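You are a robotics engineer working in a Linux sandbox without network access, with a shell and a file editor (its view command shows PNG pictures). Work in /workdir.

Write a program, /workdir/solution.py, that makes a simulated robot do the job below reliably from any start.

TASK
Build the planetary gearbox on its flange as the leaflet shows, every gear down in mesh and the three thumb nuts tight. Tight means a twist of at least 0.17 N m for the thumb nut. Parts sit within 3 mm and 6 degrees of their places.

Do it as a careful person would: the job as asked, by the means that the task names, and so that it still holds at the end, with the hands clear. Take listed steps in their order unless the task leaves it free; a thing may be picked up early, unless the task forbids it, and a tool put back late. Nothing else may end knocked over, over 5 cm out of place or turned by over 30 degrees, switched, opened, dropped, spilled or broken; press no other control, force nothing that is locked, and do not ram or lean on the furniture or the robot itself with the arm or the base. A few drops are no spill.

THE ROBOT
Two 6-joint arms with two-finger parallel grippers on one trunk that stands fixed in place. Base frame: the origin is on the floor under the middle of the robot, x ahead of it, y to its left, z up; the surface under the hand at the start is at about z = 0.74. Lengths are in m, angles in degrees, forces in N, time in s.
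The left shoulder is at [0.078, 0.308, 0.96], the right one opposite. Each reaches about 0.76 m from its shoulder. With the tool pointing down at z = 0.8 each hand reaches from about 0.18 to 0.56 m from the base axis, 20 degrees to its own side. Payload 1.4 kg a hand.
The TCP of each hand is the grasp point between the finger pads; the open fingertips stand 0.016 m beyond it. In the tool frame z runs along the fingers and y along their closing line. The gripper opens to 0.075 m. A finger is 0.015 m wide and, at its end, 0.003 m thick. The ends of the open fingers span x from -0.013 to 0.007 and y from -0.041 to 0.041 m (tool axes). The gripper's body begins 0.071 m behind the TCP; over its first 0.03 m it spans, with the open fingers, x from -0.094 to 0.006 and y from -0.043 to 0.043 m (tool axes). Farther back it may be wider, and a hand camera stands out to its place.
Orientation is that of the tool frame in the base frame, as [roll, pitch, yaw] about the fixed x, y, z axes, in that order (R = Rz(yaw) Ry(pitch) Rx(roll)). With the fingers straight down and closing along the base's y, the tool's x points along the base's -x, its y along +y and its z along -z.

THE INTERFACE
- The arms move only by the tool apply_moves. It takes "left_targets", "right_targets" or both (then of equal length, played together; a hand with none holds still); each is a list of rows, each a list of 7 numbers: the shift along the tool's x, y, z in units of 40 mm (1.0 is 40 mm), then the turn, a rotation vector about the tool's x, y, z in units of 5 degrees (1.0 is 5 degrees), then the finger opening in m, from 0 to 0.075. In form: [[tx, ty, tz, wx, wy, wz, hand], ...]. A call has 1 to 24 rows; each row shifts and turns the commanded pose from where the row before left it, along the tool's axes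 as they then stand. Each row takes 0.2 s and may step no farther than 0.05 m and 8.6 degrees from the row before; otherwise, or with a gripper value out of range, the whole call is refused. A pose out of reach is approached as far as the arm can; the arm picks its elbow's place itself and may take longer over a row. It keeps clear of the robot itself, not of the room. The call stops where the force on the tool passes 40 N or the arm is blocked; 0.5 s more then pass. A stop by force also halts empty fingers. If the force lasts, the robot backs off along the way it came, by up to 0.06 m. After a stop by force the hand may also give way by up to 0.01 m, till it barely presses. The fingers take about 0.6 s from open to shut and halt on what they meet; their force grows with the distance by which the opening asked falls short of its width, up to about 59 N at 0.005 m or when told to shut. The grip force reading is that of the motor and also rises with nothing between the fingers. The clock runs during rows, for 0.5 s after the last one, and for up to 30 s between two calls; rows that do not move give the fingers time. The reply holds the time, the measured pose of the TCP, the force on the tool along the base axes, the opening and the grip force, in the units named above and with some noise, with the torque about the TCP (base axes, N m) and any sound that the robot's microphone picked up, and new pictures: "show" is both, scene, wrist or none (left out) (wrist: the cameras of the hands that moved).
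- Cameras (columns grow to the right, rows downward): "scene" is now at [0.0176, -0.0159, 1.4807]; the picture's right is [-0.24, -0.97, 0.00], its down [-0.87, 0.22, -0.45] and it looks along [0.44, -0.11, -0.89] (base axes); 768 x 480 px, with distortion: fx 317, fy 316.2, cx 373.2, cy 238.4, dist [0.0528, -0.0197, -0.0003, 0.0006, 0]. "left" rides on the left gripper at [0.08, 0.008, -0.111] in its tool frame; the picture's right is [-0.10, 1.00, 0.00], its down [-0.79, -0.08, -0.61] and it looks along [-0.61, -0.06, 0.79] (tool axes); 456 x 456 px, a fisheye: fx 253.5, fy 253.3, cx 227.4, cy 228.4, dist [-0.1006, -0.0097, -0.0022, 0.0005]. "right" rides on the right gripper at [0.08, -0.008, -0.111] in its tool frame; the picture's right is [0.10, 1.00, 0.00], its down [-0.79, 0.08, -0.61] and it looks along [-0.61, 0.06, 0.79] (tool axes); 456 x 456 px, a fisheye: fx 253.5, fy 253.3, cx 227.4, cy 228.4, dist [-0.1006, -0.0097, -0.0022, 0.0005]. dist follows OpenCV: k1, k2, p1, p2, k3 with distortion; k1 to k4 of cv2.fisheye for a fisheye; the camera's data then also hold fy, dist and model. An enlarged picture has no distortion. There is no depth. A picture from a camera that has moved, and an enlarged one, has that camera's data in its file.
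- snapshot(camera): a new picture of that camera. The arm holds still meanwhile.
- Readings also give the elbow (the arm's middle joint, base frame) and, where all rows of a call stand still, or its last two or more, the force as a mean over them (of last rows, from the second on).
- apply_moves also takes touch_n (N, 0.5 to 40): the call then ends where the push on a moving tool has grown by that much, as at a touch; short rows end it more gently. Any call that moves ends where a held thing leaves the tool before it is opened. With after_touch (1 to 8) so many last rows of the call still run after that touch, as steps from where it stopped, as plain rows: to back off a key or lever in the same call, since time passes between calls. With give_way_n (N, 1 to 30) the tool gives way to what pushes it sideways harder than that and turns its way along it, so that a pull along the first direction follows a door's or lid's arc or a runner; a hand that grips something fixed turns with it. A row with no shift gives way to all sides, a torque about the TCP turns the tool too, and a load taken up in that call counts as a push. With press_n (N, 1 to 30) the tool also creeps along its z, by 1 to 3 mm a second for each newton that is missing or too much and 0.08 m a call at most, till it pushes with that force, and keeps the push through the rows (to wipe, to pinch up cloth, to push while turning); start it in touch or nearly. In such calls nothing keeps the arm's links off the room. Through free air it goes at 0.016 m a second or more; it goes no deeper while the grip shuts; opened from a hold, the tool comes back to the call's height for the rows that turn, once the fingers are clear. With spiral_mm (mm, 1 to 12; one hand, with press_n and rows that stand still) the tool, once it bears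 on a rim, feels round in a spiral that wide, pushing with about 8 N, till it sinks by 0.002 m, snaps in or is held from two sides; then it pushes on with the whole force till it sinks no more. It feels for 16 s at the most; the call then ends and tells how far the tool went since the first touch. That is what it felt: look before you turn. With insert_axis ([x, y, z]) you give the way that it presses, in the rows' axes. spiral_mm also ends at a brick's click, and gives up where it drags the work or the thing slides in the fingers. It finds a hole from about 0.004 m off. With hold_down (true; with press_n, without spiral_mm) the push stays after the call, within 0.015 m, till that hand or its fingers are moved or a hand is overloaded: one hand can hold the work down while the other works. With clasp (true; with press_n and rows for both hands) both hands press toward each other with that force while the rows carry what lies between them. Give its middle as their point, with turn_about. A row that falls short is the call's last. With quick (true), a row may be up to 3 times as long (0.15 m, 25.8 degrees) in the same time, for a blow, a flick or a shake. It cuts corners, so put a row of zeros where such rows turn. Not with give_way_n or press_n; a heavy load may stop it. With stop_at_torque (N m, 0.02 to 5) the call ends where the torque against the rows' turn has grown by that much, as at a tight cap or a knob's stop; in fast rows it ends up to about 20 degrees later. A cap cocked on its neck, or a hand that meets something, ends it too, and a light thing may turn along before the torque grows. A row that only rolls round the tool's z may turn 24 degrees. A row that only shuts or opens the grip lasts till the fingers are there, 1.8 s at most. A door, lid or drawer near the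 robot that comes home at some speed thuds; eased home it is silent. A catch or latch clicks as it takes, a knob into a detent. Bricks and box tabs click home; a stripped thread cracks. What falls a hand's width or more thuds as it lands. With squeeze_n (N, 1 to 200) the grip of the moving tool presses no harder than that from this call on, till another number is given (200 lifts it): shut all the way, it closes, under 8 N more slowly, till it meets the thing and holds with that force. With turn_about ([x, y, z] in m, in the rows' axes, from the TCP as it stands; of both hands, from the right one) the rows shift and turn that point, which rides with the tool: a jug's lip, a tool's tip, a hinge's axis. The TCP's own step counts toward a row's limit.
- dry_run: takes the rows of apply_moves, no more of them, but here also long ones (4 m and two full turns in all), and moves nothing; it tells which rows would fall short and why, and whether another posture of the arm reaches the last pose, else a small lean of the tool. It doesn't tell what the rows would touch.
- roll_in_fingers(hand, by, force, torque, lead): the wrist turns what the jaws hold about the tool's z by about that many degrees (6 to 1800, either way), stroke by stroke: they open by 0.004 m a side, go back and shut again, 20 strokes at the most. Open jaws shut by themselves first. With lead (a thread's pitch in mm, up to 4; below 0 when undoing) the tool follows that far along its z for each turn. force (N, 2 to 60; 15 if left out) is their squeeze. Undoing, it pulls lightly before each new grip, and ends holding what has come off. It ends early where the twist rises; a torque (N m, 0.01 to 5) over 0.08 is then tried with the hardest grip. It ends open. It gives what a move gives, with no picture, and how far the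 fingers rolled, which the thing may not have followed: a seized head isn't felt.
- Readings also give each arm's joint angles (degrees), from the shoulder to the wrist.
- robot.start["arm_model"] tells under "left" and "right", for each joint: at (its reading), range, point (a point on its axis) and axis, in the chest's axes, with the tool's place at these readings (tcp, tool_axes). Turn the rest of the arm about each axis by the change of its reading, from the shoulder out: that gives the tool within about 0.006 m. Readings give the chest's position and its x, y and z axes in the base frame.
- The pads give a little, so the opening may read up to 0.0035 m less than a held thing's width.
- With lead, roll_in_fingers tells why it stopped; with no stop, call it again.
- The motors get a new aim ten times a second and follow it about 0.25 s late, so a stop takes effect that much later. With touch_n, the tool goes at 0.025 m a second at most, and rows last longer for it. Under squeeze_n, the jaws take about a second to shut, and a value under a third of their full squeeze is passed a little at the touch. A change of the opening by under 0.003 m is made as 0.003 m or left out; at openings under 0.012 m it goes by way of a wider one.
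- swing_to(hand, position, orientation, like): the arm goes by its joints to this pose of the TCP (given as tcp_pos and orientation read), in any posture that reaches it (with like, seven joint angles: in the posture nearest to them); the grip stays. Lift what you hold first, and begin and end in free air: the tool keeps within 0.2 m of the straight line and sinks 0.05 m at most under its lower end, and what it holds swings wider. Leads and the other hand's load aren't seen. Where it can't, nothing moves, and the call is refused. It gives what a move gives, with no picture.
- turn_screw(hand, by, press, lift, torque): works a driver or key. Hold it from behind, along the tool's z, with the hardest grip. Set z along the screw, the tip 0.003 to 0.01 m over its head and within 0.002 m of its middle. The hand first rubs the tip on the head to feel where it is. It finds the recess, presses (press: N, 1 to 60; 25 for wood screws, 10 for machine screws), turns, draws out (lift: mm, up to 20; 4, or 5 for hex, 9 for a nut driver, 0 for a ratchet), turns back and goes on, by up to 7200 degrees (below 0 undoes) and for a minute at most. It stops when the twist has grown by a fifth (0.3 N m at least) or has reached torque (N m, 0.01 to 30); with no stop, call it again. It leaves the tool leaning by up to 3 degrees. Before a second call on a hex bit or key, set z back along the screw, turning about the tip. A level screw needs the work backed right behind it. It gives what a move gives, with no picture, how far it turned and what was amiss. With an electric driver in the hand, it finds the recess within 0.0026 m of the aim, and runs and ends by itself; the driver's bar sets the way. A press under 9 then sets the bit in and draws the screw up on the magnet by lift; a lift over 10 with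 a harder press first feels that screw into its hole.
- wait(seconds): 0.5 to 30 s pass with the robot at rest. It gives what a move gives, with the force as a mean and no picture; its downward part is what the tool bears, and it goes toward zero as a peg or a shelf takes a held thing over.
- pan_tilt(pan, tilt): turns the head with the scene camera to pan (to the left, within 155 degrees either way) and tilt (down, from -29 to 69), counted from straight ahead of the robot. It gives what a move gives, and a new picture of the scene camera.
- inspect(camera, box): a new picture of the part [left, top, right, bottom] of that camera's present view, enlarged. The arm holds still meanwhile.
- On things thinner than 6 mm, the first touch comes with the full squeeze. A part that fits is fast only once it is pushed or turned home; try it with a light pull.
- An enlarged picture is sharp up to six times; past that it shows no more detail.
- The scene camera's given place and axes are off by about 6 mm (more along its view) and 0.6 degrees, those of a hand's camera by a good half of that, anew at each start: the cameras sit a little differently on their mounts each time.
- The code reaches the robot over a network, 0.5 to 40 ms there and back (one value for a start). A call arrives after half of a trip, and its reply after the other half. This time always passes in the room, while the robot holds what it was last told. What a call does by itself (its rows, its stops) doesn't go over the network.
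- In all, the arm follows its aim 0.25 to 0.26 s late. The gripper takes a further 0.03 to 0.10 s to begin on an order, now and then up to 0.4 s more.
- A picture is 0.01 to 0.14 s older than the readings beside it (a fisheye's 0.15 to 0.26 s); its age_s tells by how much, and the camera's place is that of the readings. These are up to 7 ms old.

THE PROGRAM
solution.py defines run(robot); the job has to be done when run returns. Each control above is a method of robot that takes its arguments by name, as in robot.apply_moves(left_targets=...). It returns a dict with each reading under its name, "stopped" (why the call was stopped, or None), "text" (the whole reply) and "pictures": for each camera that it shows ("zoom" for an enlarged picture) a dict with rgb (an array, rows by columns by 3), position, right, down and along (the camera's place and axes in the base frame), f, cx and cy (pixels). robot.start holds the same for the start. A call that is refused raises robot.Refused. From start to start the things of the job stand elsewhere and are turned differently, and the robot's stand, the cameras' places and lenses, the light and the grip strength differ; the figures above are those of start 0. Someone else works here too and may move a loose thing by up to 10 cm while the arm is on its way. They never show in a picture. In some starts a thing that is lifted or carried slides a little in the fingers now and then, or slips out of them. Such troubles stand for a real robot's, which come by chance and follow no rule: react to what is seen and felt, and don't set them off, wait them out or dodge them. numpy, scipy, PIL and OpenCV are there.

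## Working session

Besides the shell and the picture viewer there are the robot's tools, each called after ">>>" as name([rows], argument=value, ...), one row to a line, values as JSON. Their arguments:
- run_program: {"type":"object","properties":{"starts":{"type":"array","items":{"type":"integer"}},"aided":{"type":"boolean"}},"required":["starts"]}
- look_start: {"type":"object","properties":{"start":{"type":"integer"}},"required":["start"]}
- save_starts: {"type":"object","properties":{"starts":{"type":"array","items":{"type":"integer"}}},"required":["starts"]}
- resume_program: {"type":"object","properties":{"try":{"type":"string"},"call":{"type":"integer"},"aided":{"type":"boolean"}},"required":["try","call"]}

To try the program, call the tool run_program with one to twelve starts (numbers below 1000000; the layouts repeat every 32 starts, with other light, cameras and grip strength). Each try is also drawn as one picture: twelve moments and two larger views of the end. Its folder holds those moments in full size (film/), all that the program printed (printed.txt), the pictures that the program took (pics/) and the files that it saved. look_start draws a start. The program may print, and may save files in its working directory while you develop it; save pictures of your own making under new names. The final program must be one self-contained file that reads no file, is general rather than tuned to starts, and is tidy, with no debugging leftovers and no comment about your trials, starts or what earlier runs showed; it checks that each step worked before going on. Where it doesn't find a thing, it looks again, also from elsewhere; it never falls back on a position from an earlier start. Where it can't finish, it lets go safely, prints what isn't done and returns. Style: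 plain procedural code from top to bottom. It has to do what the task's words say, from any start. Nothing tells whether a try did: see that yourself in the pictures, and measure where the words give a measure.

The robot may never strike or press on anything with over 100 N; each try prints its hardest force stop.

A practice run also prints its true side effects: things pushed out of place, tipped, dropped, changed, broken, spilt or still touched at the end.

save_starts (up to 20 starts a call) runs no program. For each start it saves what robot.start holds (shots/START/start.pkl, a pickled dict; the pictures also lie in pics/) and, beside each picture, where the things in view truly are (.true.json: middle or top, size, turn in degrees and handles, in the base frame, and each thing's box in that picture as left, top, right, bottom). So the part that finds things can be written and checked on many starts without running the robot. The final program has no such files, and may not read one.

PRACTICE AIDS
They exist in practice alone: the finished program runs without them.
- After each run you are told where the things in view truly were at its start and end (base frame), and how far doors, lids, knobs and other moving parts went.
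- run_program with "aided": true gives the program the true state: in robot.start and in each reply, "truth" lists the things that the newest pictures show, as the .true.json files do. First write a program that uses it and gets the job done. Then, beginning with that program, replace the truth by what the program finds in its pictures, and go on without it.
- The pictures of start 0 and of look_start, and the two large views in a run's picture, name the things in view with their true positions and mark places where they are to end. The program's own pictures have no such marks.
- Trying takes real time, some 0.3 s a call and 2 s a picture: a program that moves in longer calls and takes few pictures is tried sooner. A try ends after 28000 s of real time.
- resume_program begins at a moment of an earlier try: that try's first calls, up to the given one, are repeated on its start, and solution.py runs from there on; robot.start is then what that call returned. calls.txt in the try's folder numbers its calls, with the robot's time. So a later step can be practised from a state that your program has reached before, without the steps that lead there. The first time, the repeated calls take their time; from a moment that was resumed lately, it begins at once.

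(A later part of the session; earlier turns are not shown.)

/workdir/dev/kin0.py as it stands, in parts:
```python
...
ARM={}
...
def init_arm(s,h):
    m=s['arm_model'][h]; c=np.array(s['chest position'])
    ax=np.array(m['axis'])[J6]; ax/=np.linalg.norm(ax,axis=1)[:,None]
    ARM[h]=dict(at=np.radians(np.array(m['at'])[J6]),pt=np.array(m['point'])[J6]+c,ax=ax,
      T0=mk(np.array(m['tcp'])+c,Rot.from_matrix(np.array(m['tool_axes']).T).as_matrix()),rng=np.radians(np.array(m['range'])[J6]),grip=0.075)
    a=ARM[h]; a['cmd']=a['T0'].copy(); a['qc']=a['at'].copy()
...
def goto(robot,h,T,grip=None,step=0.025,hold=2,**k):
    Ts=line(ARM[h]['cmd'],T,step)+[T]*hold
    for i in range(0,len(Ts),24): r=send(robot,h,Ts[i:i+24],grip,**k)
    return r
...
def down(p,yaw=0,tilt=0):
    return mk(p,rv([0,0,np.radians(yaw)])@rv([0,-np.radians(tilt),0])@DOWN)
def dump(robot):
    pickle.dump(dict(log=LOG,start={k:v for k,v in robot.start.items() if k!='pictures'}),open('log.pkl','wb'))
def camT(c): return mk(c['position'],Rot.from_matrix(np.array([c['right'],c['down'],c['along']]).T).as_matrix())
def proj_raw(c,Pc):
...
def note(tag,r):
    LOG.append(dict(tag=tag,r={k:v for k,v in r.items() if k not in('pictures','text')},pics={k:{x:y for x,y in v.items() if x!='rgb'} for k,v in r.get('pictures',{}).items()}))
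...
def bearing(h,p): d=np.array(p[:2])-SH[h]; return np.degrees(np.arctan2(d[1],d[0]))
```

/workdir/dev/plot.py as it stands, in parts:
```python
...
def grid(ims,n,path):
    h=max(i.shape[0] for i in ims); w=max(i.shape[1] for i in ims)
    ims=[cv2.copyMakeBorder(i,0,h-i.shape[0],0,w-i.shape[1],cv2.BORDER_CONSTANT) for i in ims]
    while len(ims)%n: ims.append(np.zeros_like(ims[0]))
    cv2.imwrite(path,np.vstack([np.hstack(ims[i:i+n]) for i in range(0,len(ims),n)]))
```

View /tmp/p.png

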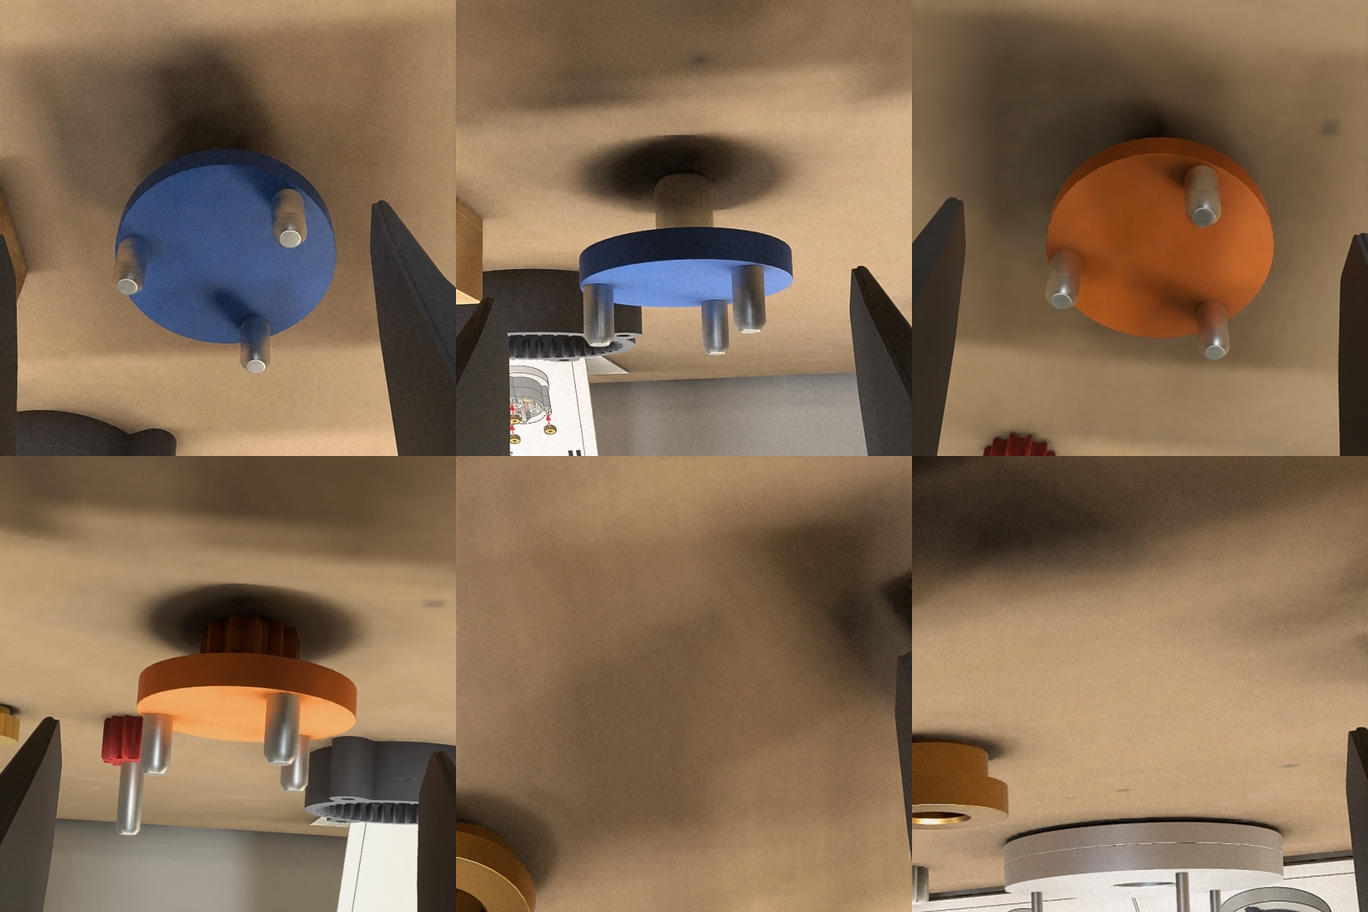

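View /tmp/p2.png

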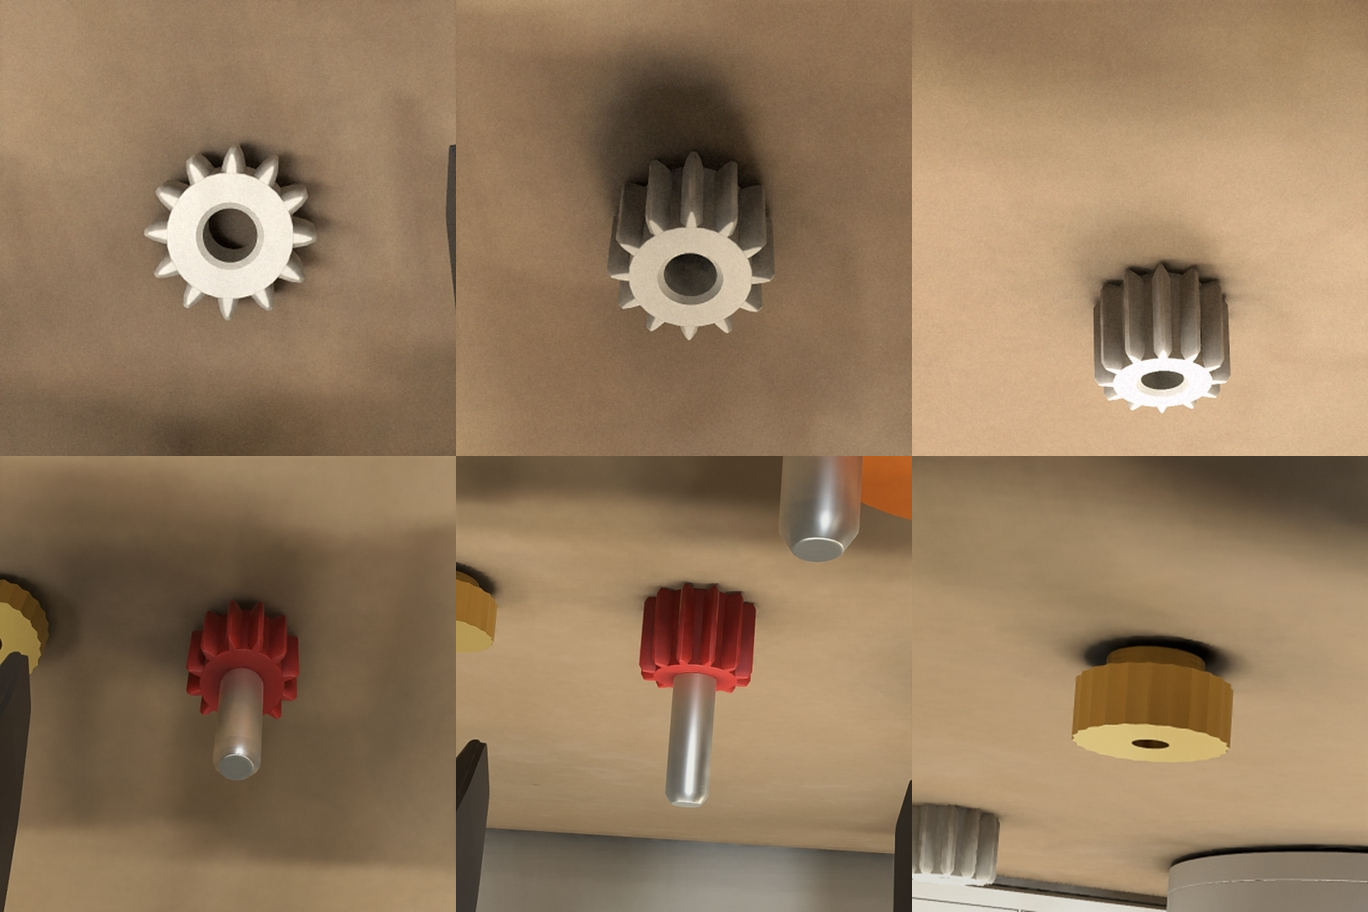

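View /tmp/p3.png

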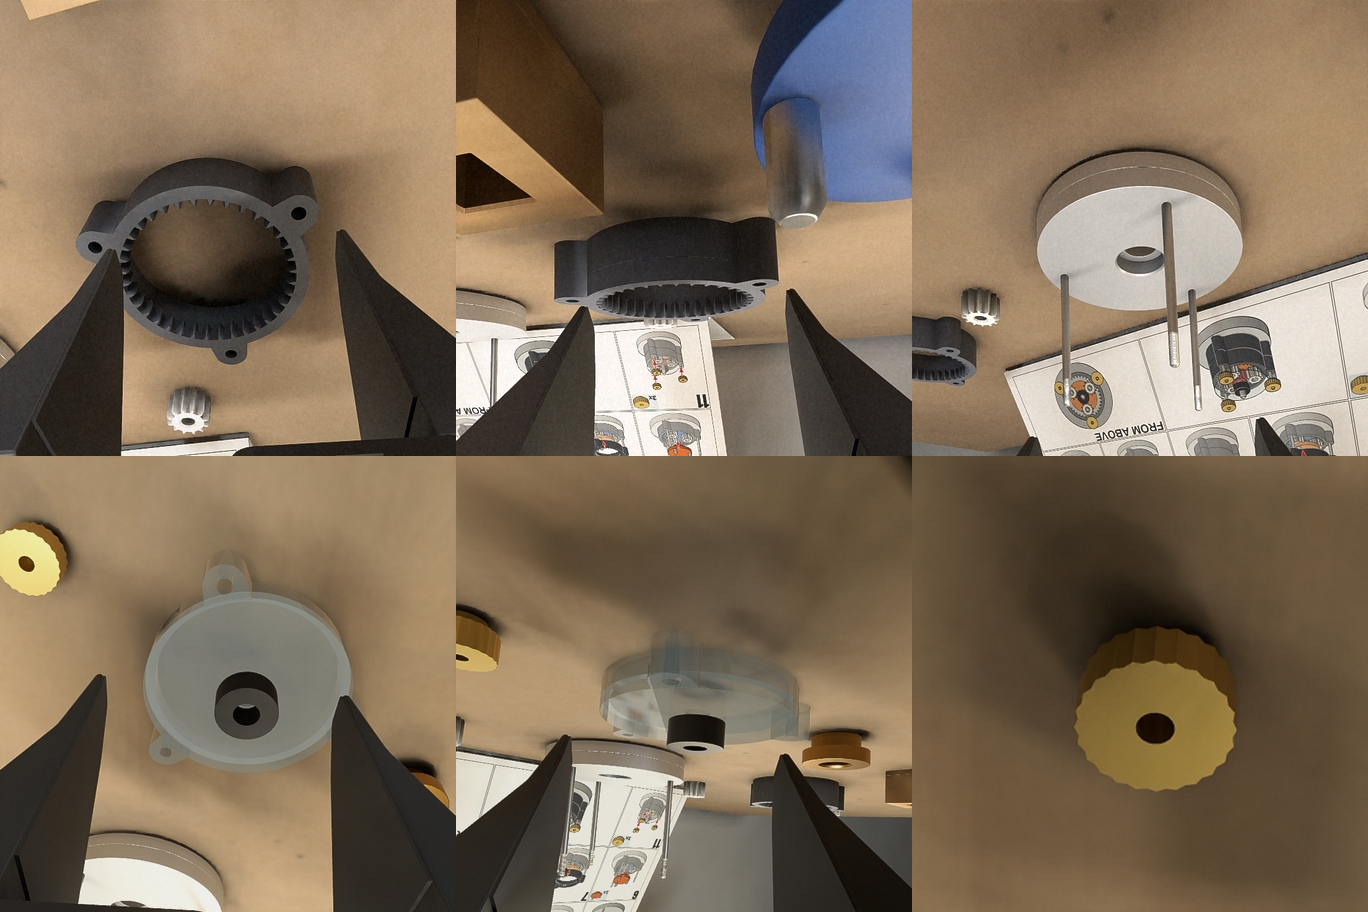

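```bash
cd /workdir; cat > dev/e3.py <<'EOF'
def zoom(robot,cam,p,half,name):
    r=robot.snapshot(camera=cam); c=r['pictures'][cam]
    C=np.linalg.inv(camT(c)); pc=C[:3,:3]@p+C[:3,3]; u=proj_raw(c,pc)[0]
    w=max(38,c['f']*half/np.linalg.norm(pc))
    r=robot.inspect(camera=cam,box=[int(max(0,u[0]-w)),int(max(0,u[1]-w)),int(u[0]+w),int(u[1]+w)]); note('zoom '+name,r)
    cv2.imwrite(f"v_{name}.png",r['pictures']['zoom']['rgb'][:,:,::-1])
    return r
def fl(r): return [(t['centre'],t['yaw'],t['tilt']) for t in r['truth'] if 'flange' in t['name']]
def run(robot):
    for h in ('left','right'): init_arm(robot.start,h)
    try:
        goto(robot,'right',down([0.36,-0.10,0.90],0))
        goto(robot,'left',down([0.30,0.30,0.93],-50,30))
        goto(robot,'left',down([0.33,0.08,0.90],-75,50))
        note('x',robot.wait(seconds=1))
        zoom(robot,'left',np.array([0.38,-0.10,0.93]),0.1,'side')
        zoom(robot,'left',np.array([0.365,-0.06,0.905]),0.04,'side2')
        goto(robot,'right',down([0.36,-0.08,0.90],90),grip=0.03)
        note('x',robot.wait(seconds=1))
        zoom(robot,'left',np.array([0.36,-0.06,0.93]),0.1,'front')
        zoom(robot,'left',np.array([0.36,-0.08,0.905]),0.04,'front2')
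        for g in (0.075,0.04,0.025,0.008,0):
            r=goto(robot,'right',ARM['right']['cmd'],grip=g,hold=4); print(g,r['right_width'],r['right_finger_force'])
            r=robot.inspect(camera='right',box=[137,150,317,330]); note(f'zoom fing {g}',r); cv2.imwrite(f"v_f{g}.png",r['pictures']['zoom']['rgb'][:,:,::-1])
        goto(robot,'right',down([0.30,-0.35,0.93],0),grip=0.075)
        h='left'
        f=robot.start['truth'][0]; a=np.radians(f['yaw']+90); st=np.array(f['centre'])+0.047*np.array([np.cos(a),np.sin(a),0]); st[2]=0.79
        b=bearing(h,st); u=np.array([np.cos(np.radians(b)),np.sin(np.radians(b)),0])
        goto(robot,h,down(st-0.05*u+[0,0,0.08],b,35),grip=0.04)
        goto(robot,h,down(st-0.04*u,b,35),step=0.01)
        goto(robot,h,down(st+0.003*u,b,35),step=0.005,hold=3)
        zoom(robot,h,st,0.05,'g0')
        r=goto(robot,h,ARM[h]['cmd'],grip=0,hold=5); print(r['left_width'],r['left_finger_force'])
        print(fl(zoom(robot,'scene',st,0.1,'g1')))
        T=ARM[h]['cmd'].copy()
        for i in range(5):
            T[:3,3]-=0.01*u; r=goto(robot,h,T.copy(),step=0.005,hold=3); print('drag',r['left_tcp_pos'],r['left_mean force'],r['left_moment'])
        print(fl(zoom(robot,'scene',st,0.1,'g2')))
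        for i in range(6):
            T[2,3]+=0.01; r=goto(robot,h,T.copy(),step=0.005,hold=3); print('lift',r['left_tcp_pos'],r['left_orientation'],r['left_mean force'],r['left_moment'])
        print(fl(zoom(robot,'scene',st,0.1,'g3')))
        T[2,3]-=0.06; r=goto(robot,h,T.copy(),step=0.004,hold=3)
        r=goto(robot,h,ARM[h]['cmd'],grip=0.04,hold=5)
        T[:3,3]-=0.03*u; goto(robot,h,T.copy()); T[2,3]+=0.1; goto(robot,h,T.copy())
        print(fl(zoom(robot,'scene',st,0.1,'g4')))
    finally: dump(robot)
EOF
cat dev/kin0.py dev/e3.py > solution.py
```

```text
(no output)
```

>>> run_program(starts=[0], aided=true)

```text
start 0: the program ran to its end; ended at 66 s after 54 calls; force stops 0; side effects: none; picture: runs/006_start0/film.png
truly, at the start (base frame, m): gearbox flange middle [0.568, 0.018, 0.791], turned 42.0 degrees; bronze bush middle [0.371, 0.133, 0.749], turned 156.0 degrees; blue output carrier middle [0.392, 0.291, 0.763], turned 165.0 degrees; orange sun carrier middle [0.419, -0.301, 0.76], turned -49.0 degrees; ring gear middle [0.518, 0.217, 0.753], turned 28.0 degrees; planet gear middle [0.633, 0.167, 0.749], turned -30.0 degrees; planet gear middle [0.373, 0.395, 0.749], turned -77.0 degrees; planet gear middle [0.6, 0.414, 0.749], turned -66.0 degrees; ring gear middle [0.585, -0.223, 0.753], turned -112.0 degrees; planet gear middle [0.561, -0.12, 0.749], turned -46.0 degrees; planet gear middle [0.309, 0.054, 0.749], turned -70.0 degrees; planet gear middle [0.358, -0.211, 0.749], turned 151.0 degrees; red sun gear middle [0.533, -0.344, 0.764], turned 177.0 degrees; gearbox cover middle [0.401, -0.042, 0.753], turned -98.0 degrees; thumb nut middle [0.406, -0.138, 0.746], turned -30.0 degrees; thumb nut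 middle [0.355, -0.392, 0.746], turned -120.0 degrees
truly, at the end (base frame, m): gearbox flange middle [0.511, 0.049, 0.791], turned 45.0 degrees; bronze bush middle [0.371, 0.133, 0.749], turned 156.0 degrees; blue output carrier middle [0.392, 0.291, 0.763], turned 165.0 degrees; orange sun carrier middle [0.419, -0.301, 0.76], turned -49.0 degrees; ring gear middle [0.518, 0.217, 0.753], turned 28.0 degrees; planet gear middle [0.633, 0.167, 0.749], turned -30.0 degrees; planet gear middle [0.373, 0.395, 0.749], turned -77.0 degrees; planet gear middle [0.6, 0.414, 0.749], turned -66.0 degrees; ring gear middle [0.585, -0.223, 0.753], turned -112.0 degrees; planet gear middle [0.561, -0.12, 0.749], turned -46.0 degrees; planet gear middle [0.309, 0.054, 0.749], turned -70.0 degrees; planet gear middle [0.358, -0.211, 0.749], turned 151.0 degrees; red sun gear middle [0.533, -0.344, 0.764], turned 177.0 degrees; gearbox cover middle [0.401, -0.042, 0.753], turned -98.0 degrees; thumb nut middle [0.406, -0.138, 0.746], turned -30.0 degrees; thumb nut middle [0.355, -0.392, 0.746], turned -120.0 degrees
0.075 0.0749 0.0
0.04 0.0402 0.1
0.025 0.025 0.1
0.008 0.0082 0.1
0 0.0 45.3
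0.0043 58.8
[([0.568, 0.019, 0.792], 40.0, 0)]
drag [0.5384, 0.0526, 0.799] [6.24, -3.51, 2.45] [0.25, 0.03, -0.03]
drag [0.537, 0.053, 0.7989] [8.16, -4.43, 0.07] [0.21, 0.09, 0.0]
drag [0.5315, 0.0565, 0.7991] [8.8, -4.75, 0.11] [0.15, 0.05, -0.04]
drag [0.5234, 0.0603, 0.7986] [9.28, -4.75, 0.14] [0.18, 0.02, -0.03]
drag [0.5144, 0.0655, 0.7986] [8.62, -4.34, -0.06] [0.13, 0.07, -0.04]
[([0.544, 0.031, 0.792], 38.0, 1)]
lift [0.5099, 0.0676, 0.7992] [179.3, 38.2, 151.6] [7.28, -3.55, -2.71] [-0.02, -0.21, -0.06]
lift [0.5022, 0.0726, 0.7995] [179.2, 36.0, 151.6] [6.32, -3.21, -3.73] [0.02, -0.26, -0.05]
lift [0.4948, 0.0763, 0.8015] [179.3, 34.1, 151.7] [5.42, -2.86, -5.22] [0.02, -0.21, -0.02]
lift [0.4885, 0.0792, 0.8041] [179.4, 32.5, 151.9] [3.54, -1.8, -7.14] [0.03, -0.17, -0.03]
lift [0.4815, 0.0826, 0.8091] [179.6, 30.9, 152.0] [1.08, -0.36, -7.93] [0.04, -0.14, -0.06]
lift [0.4778, 0.0846, 0.8142] [179.6, 29.7, 152.0] [-0.22, 0.12, -8.7] [0.02, -0.12, -0.04]
[([0.507, 0.053, 0.799], 43.0, 9)]
[([0.511, 0.049, 0.791], 45.0, 0)]
```

```bash
cd /workdir; cat > dev/g.py <<'EOF'
import sys,glob; sys.path.insert(0,'/workdir/dev')
from plot import *
R=sys.argv[1]
if R=='last': R=sorted(glob.glob('/workdir/runs/*'))[-1]
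grid([cv2.imread(R+'/'+n+'.png') for n in sys.argv[3:]],int(sys.argv[2]),'/tmp/p.png')
EOF
python3 dev/g.py last 3 v_side v_side2 v_front v_front2 v_f0.025 v_g0
```

```text
(no output)
```

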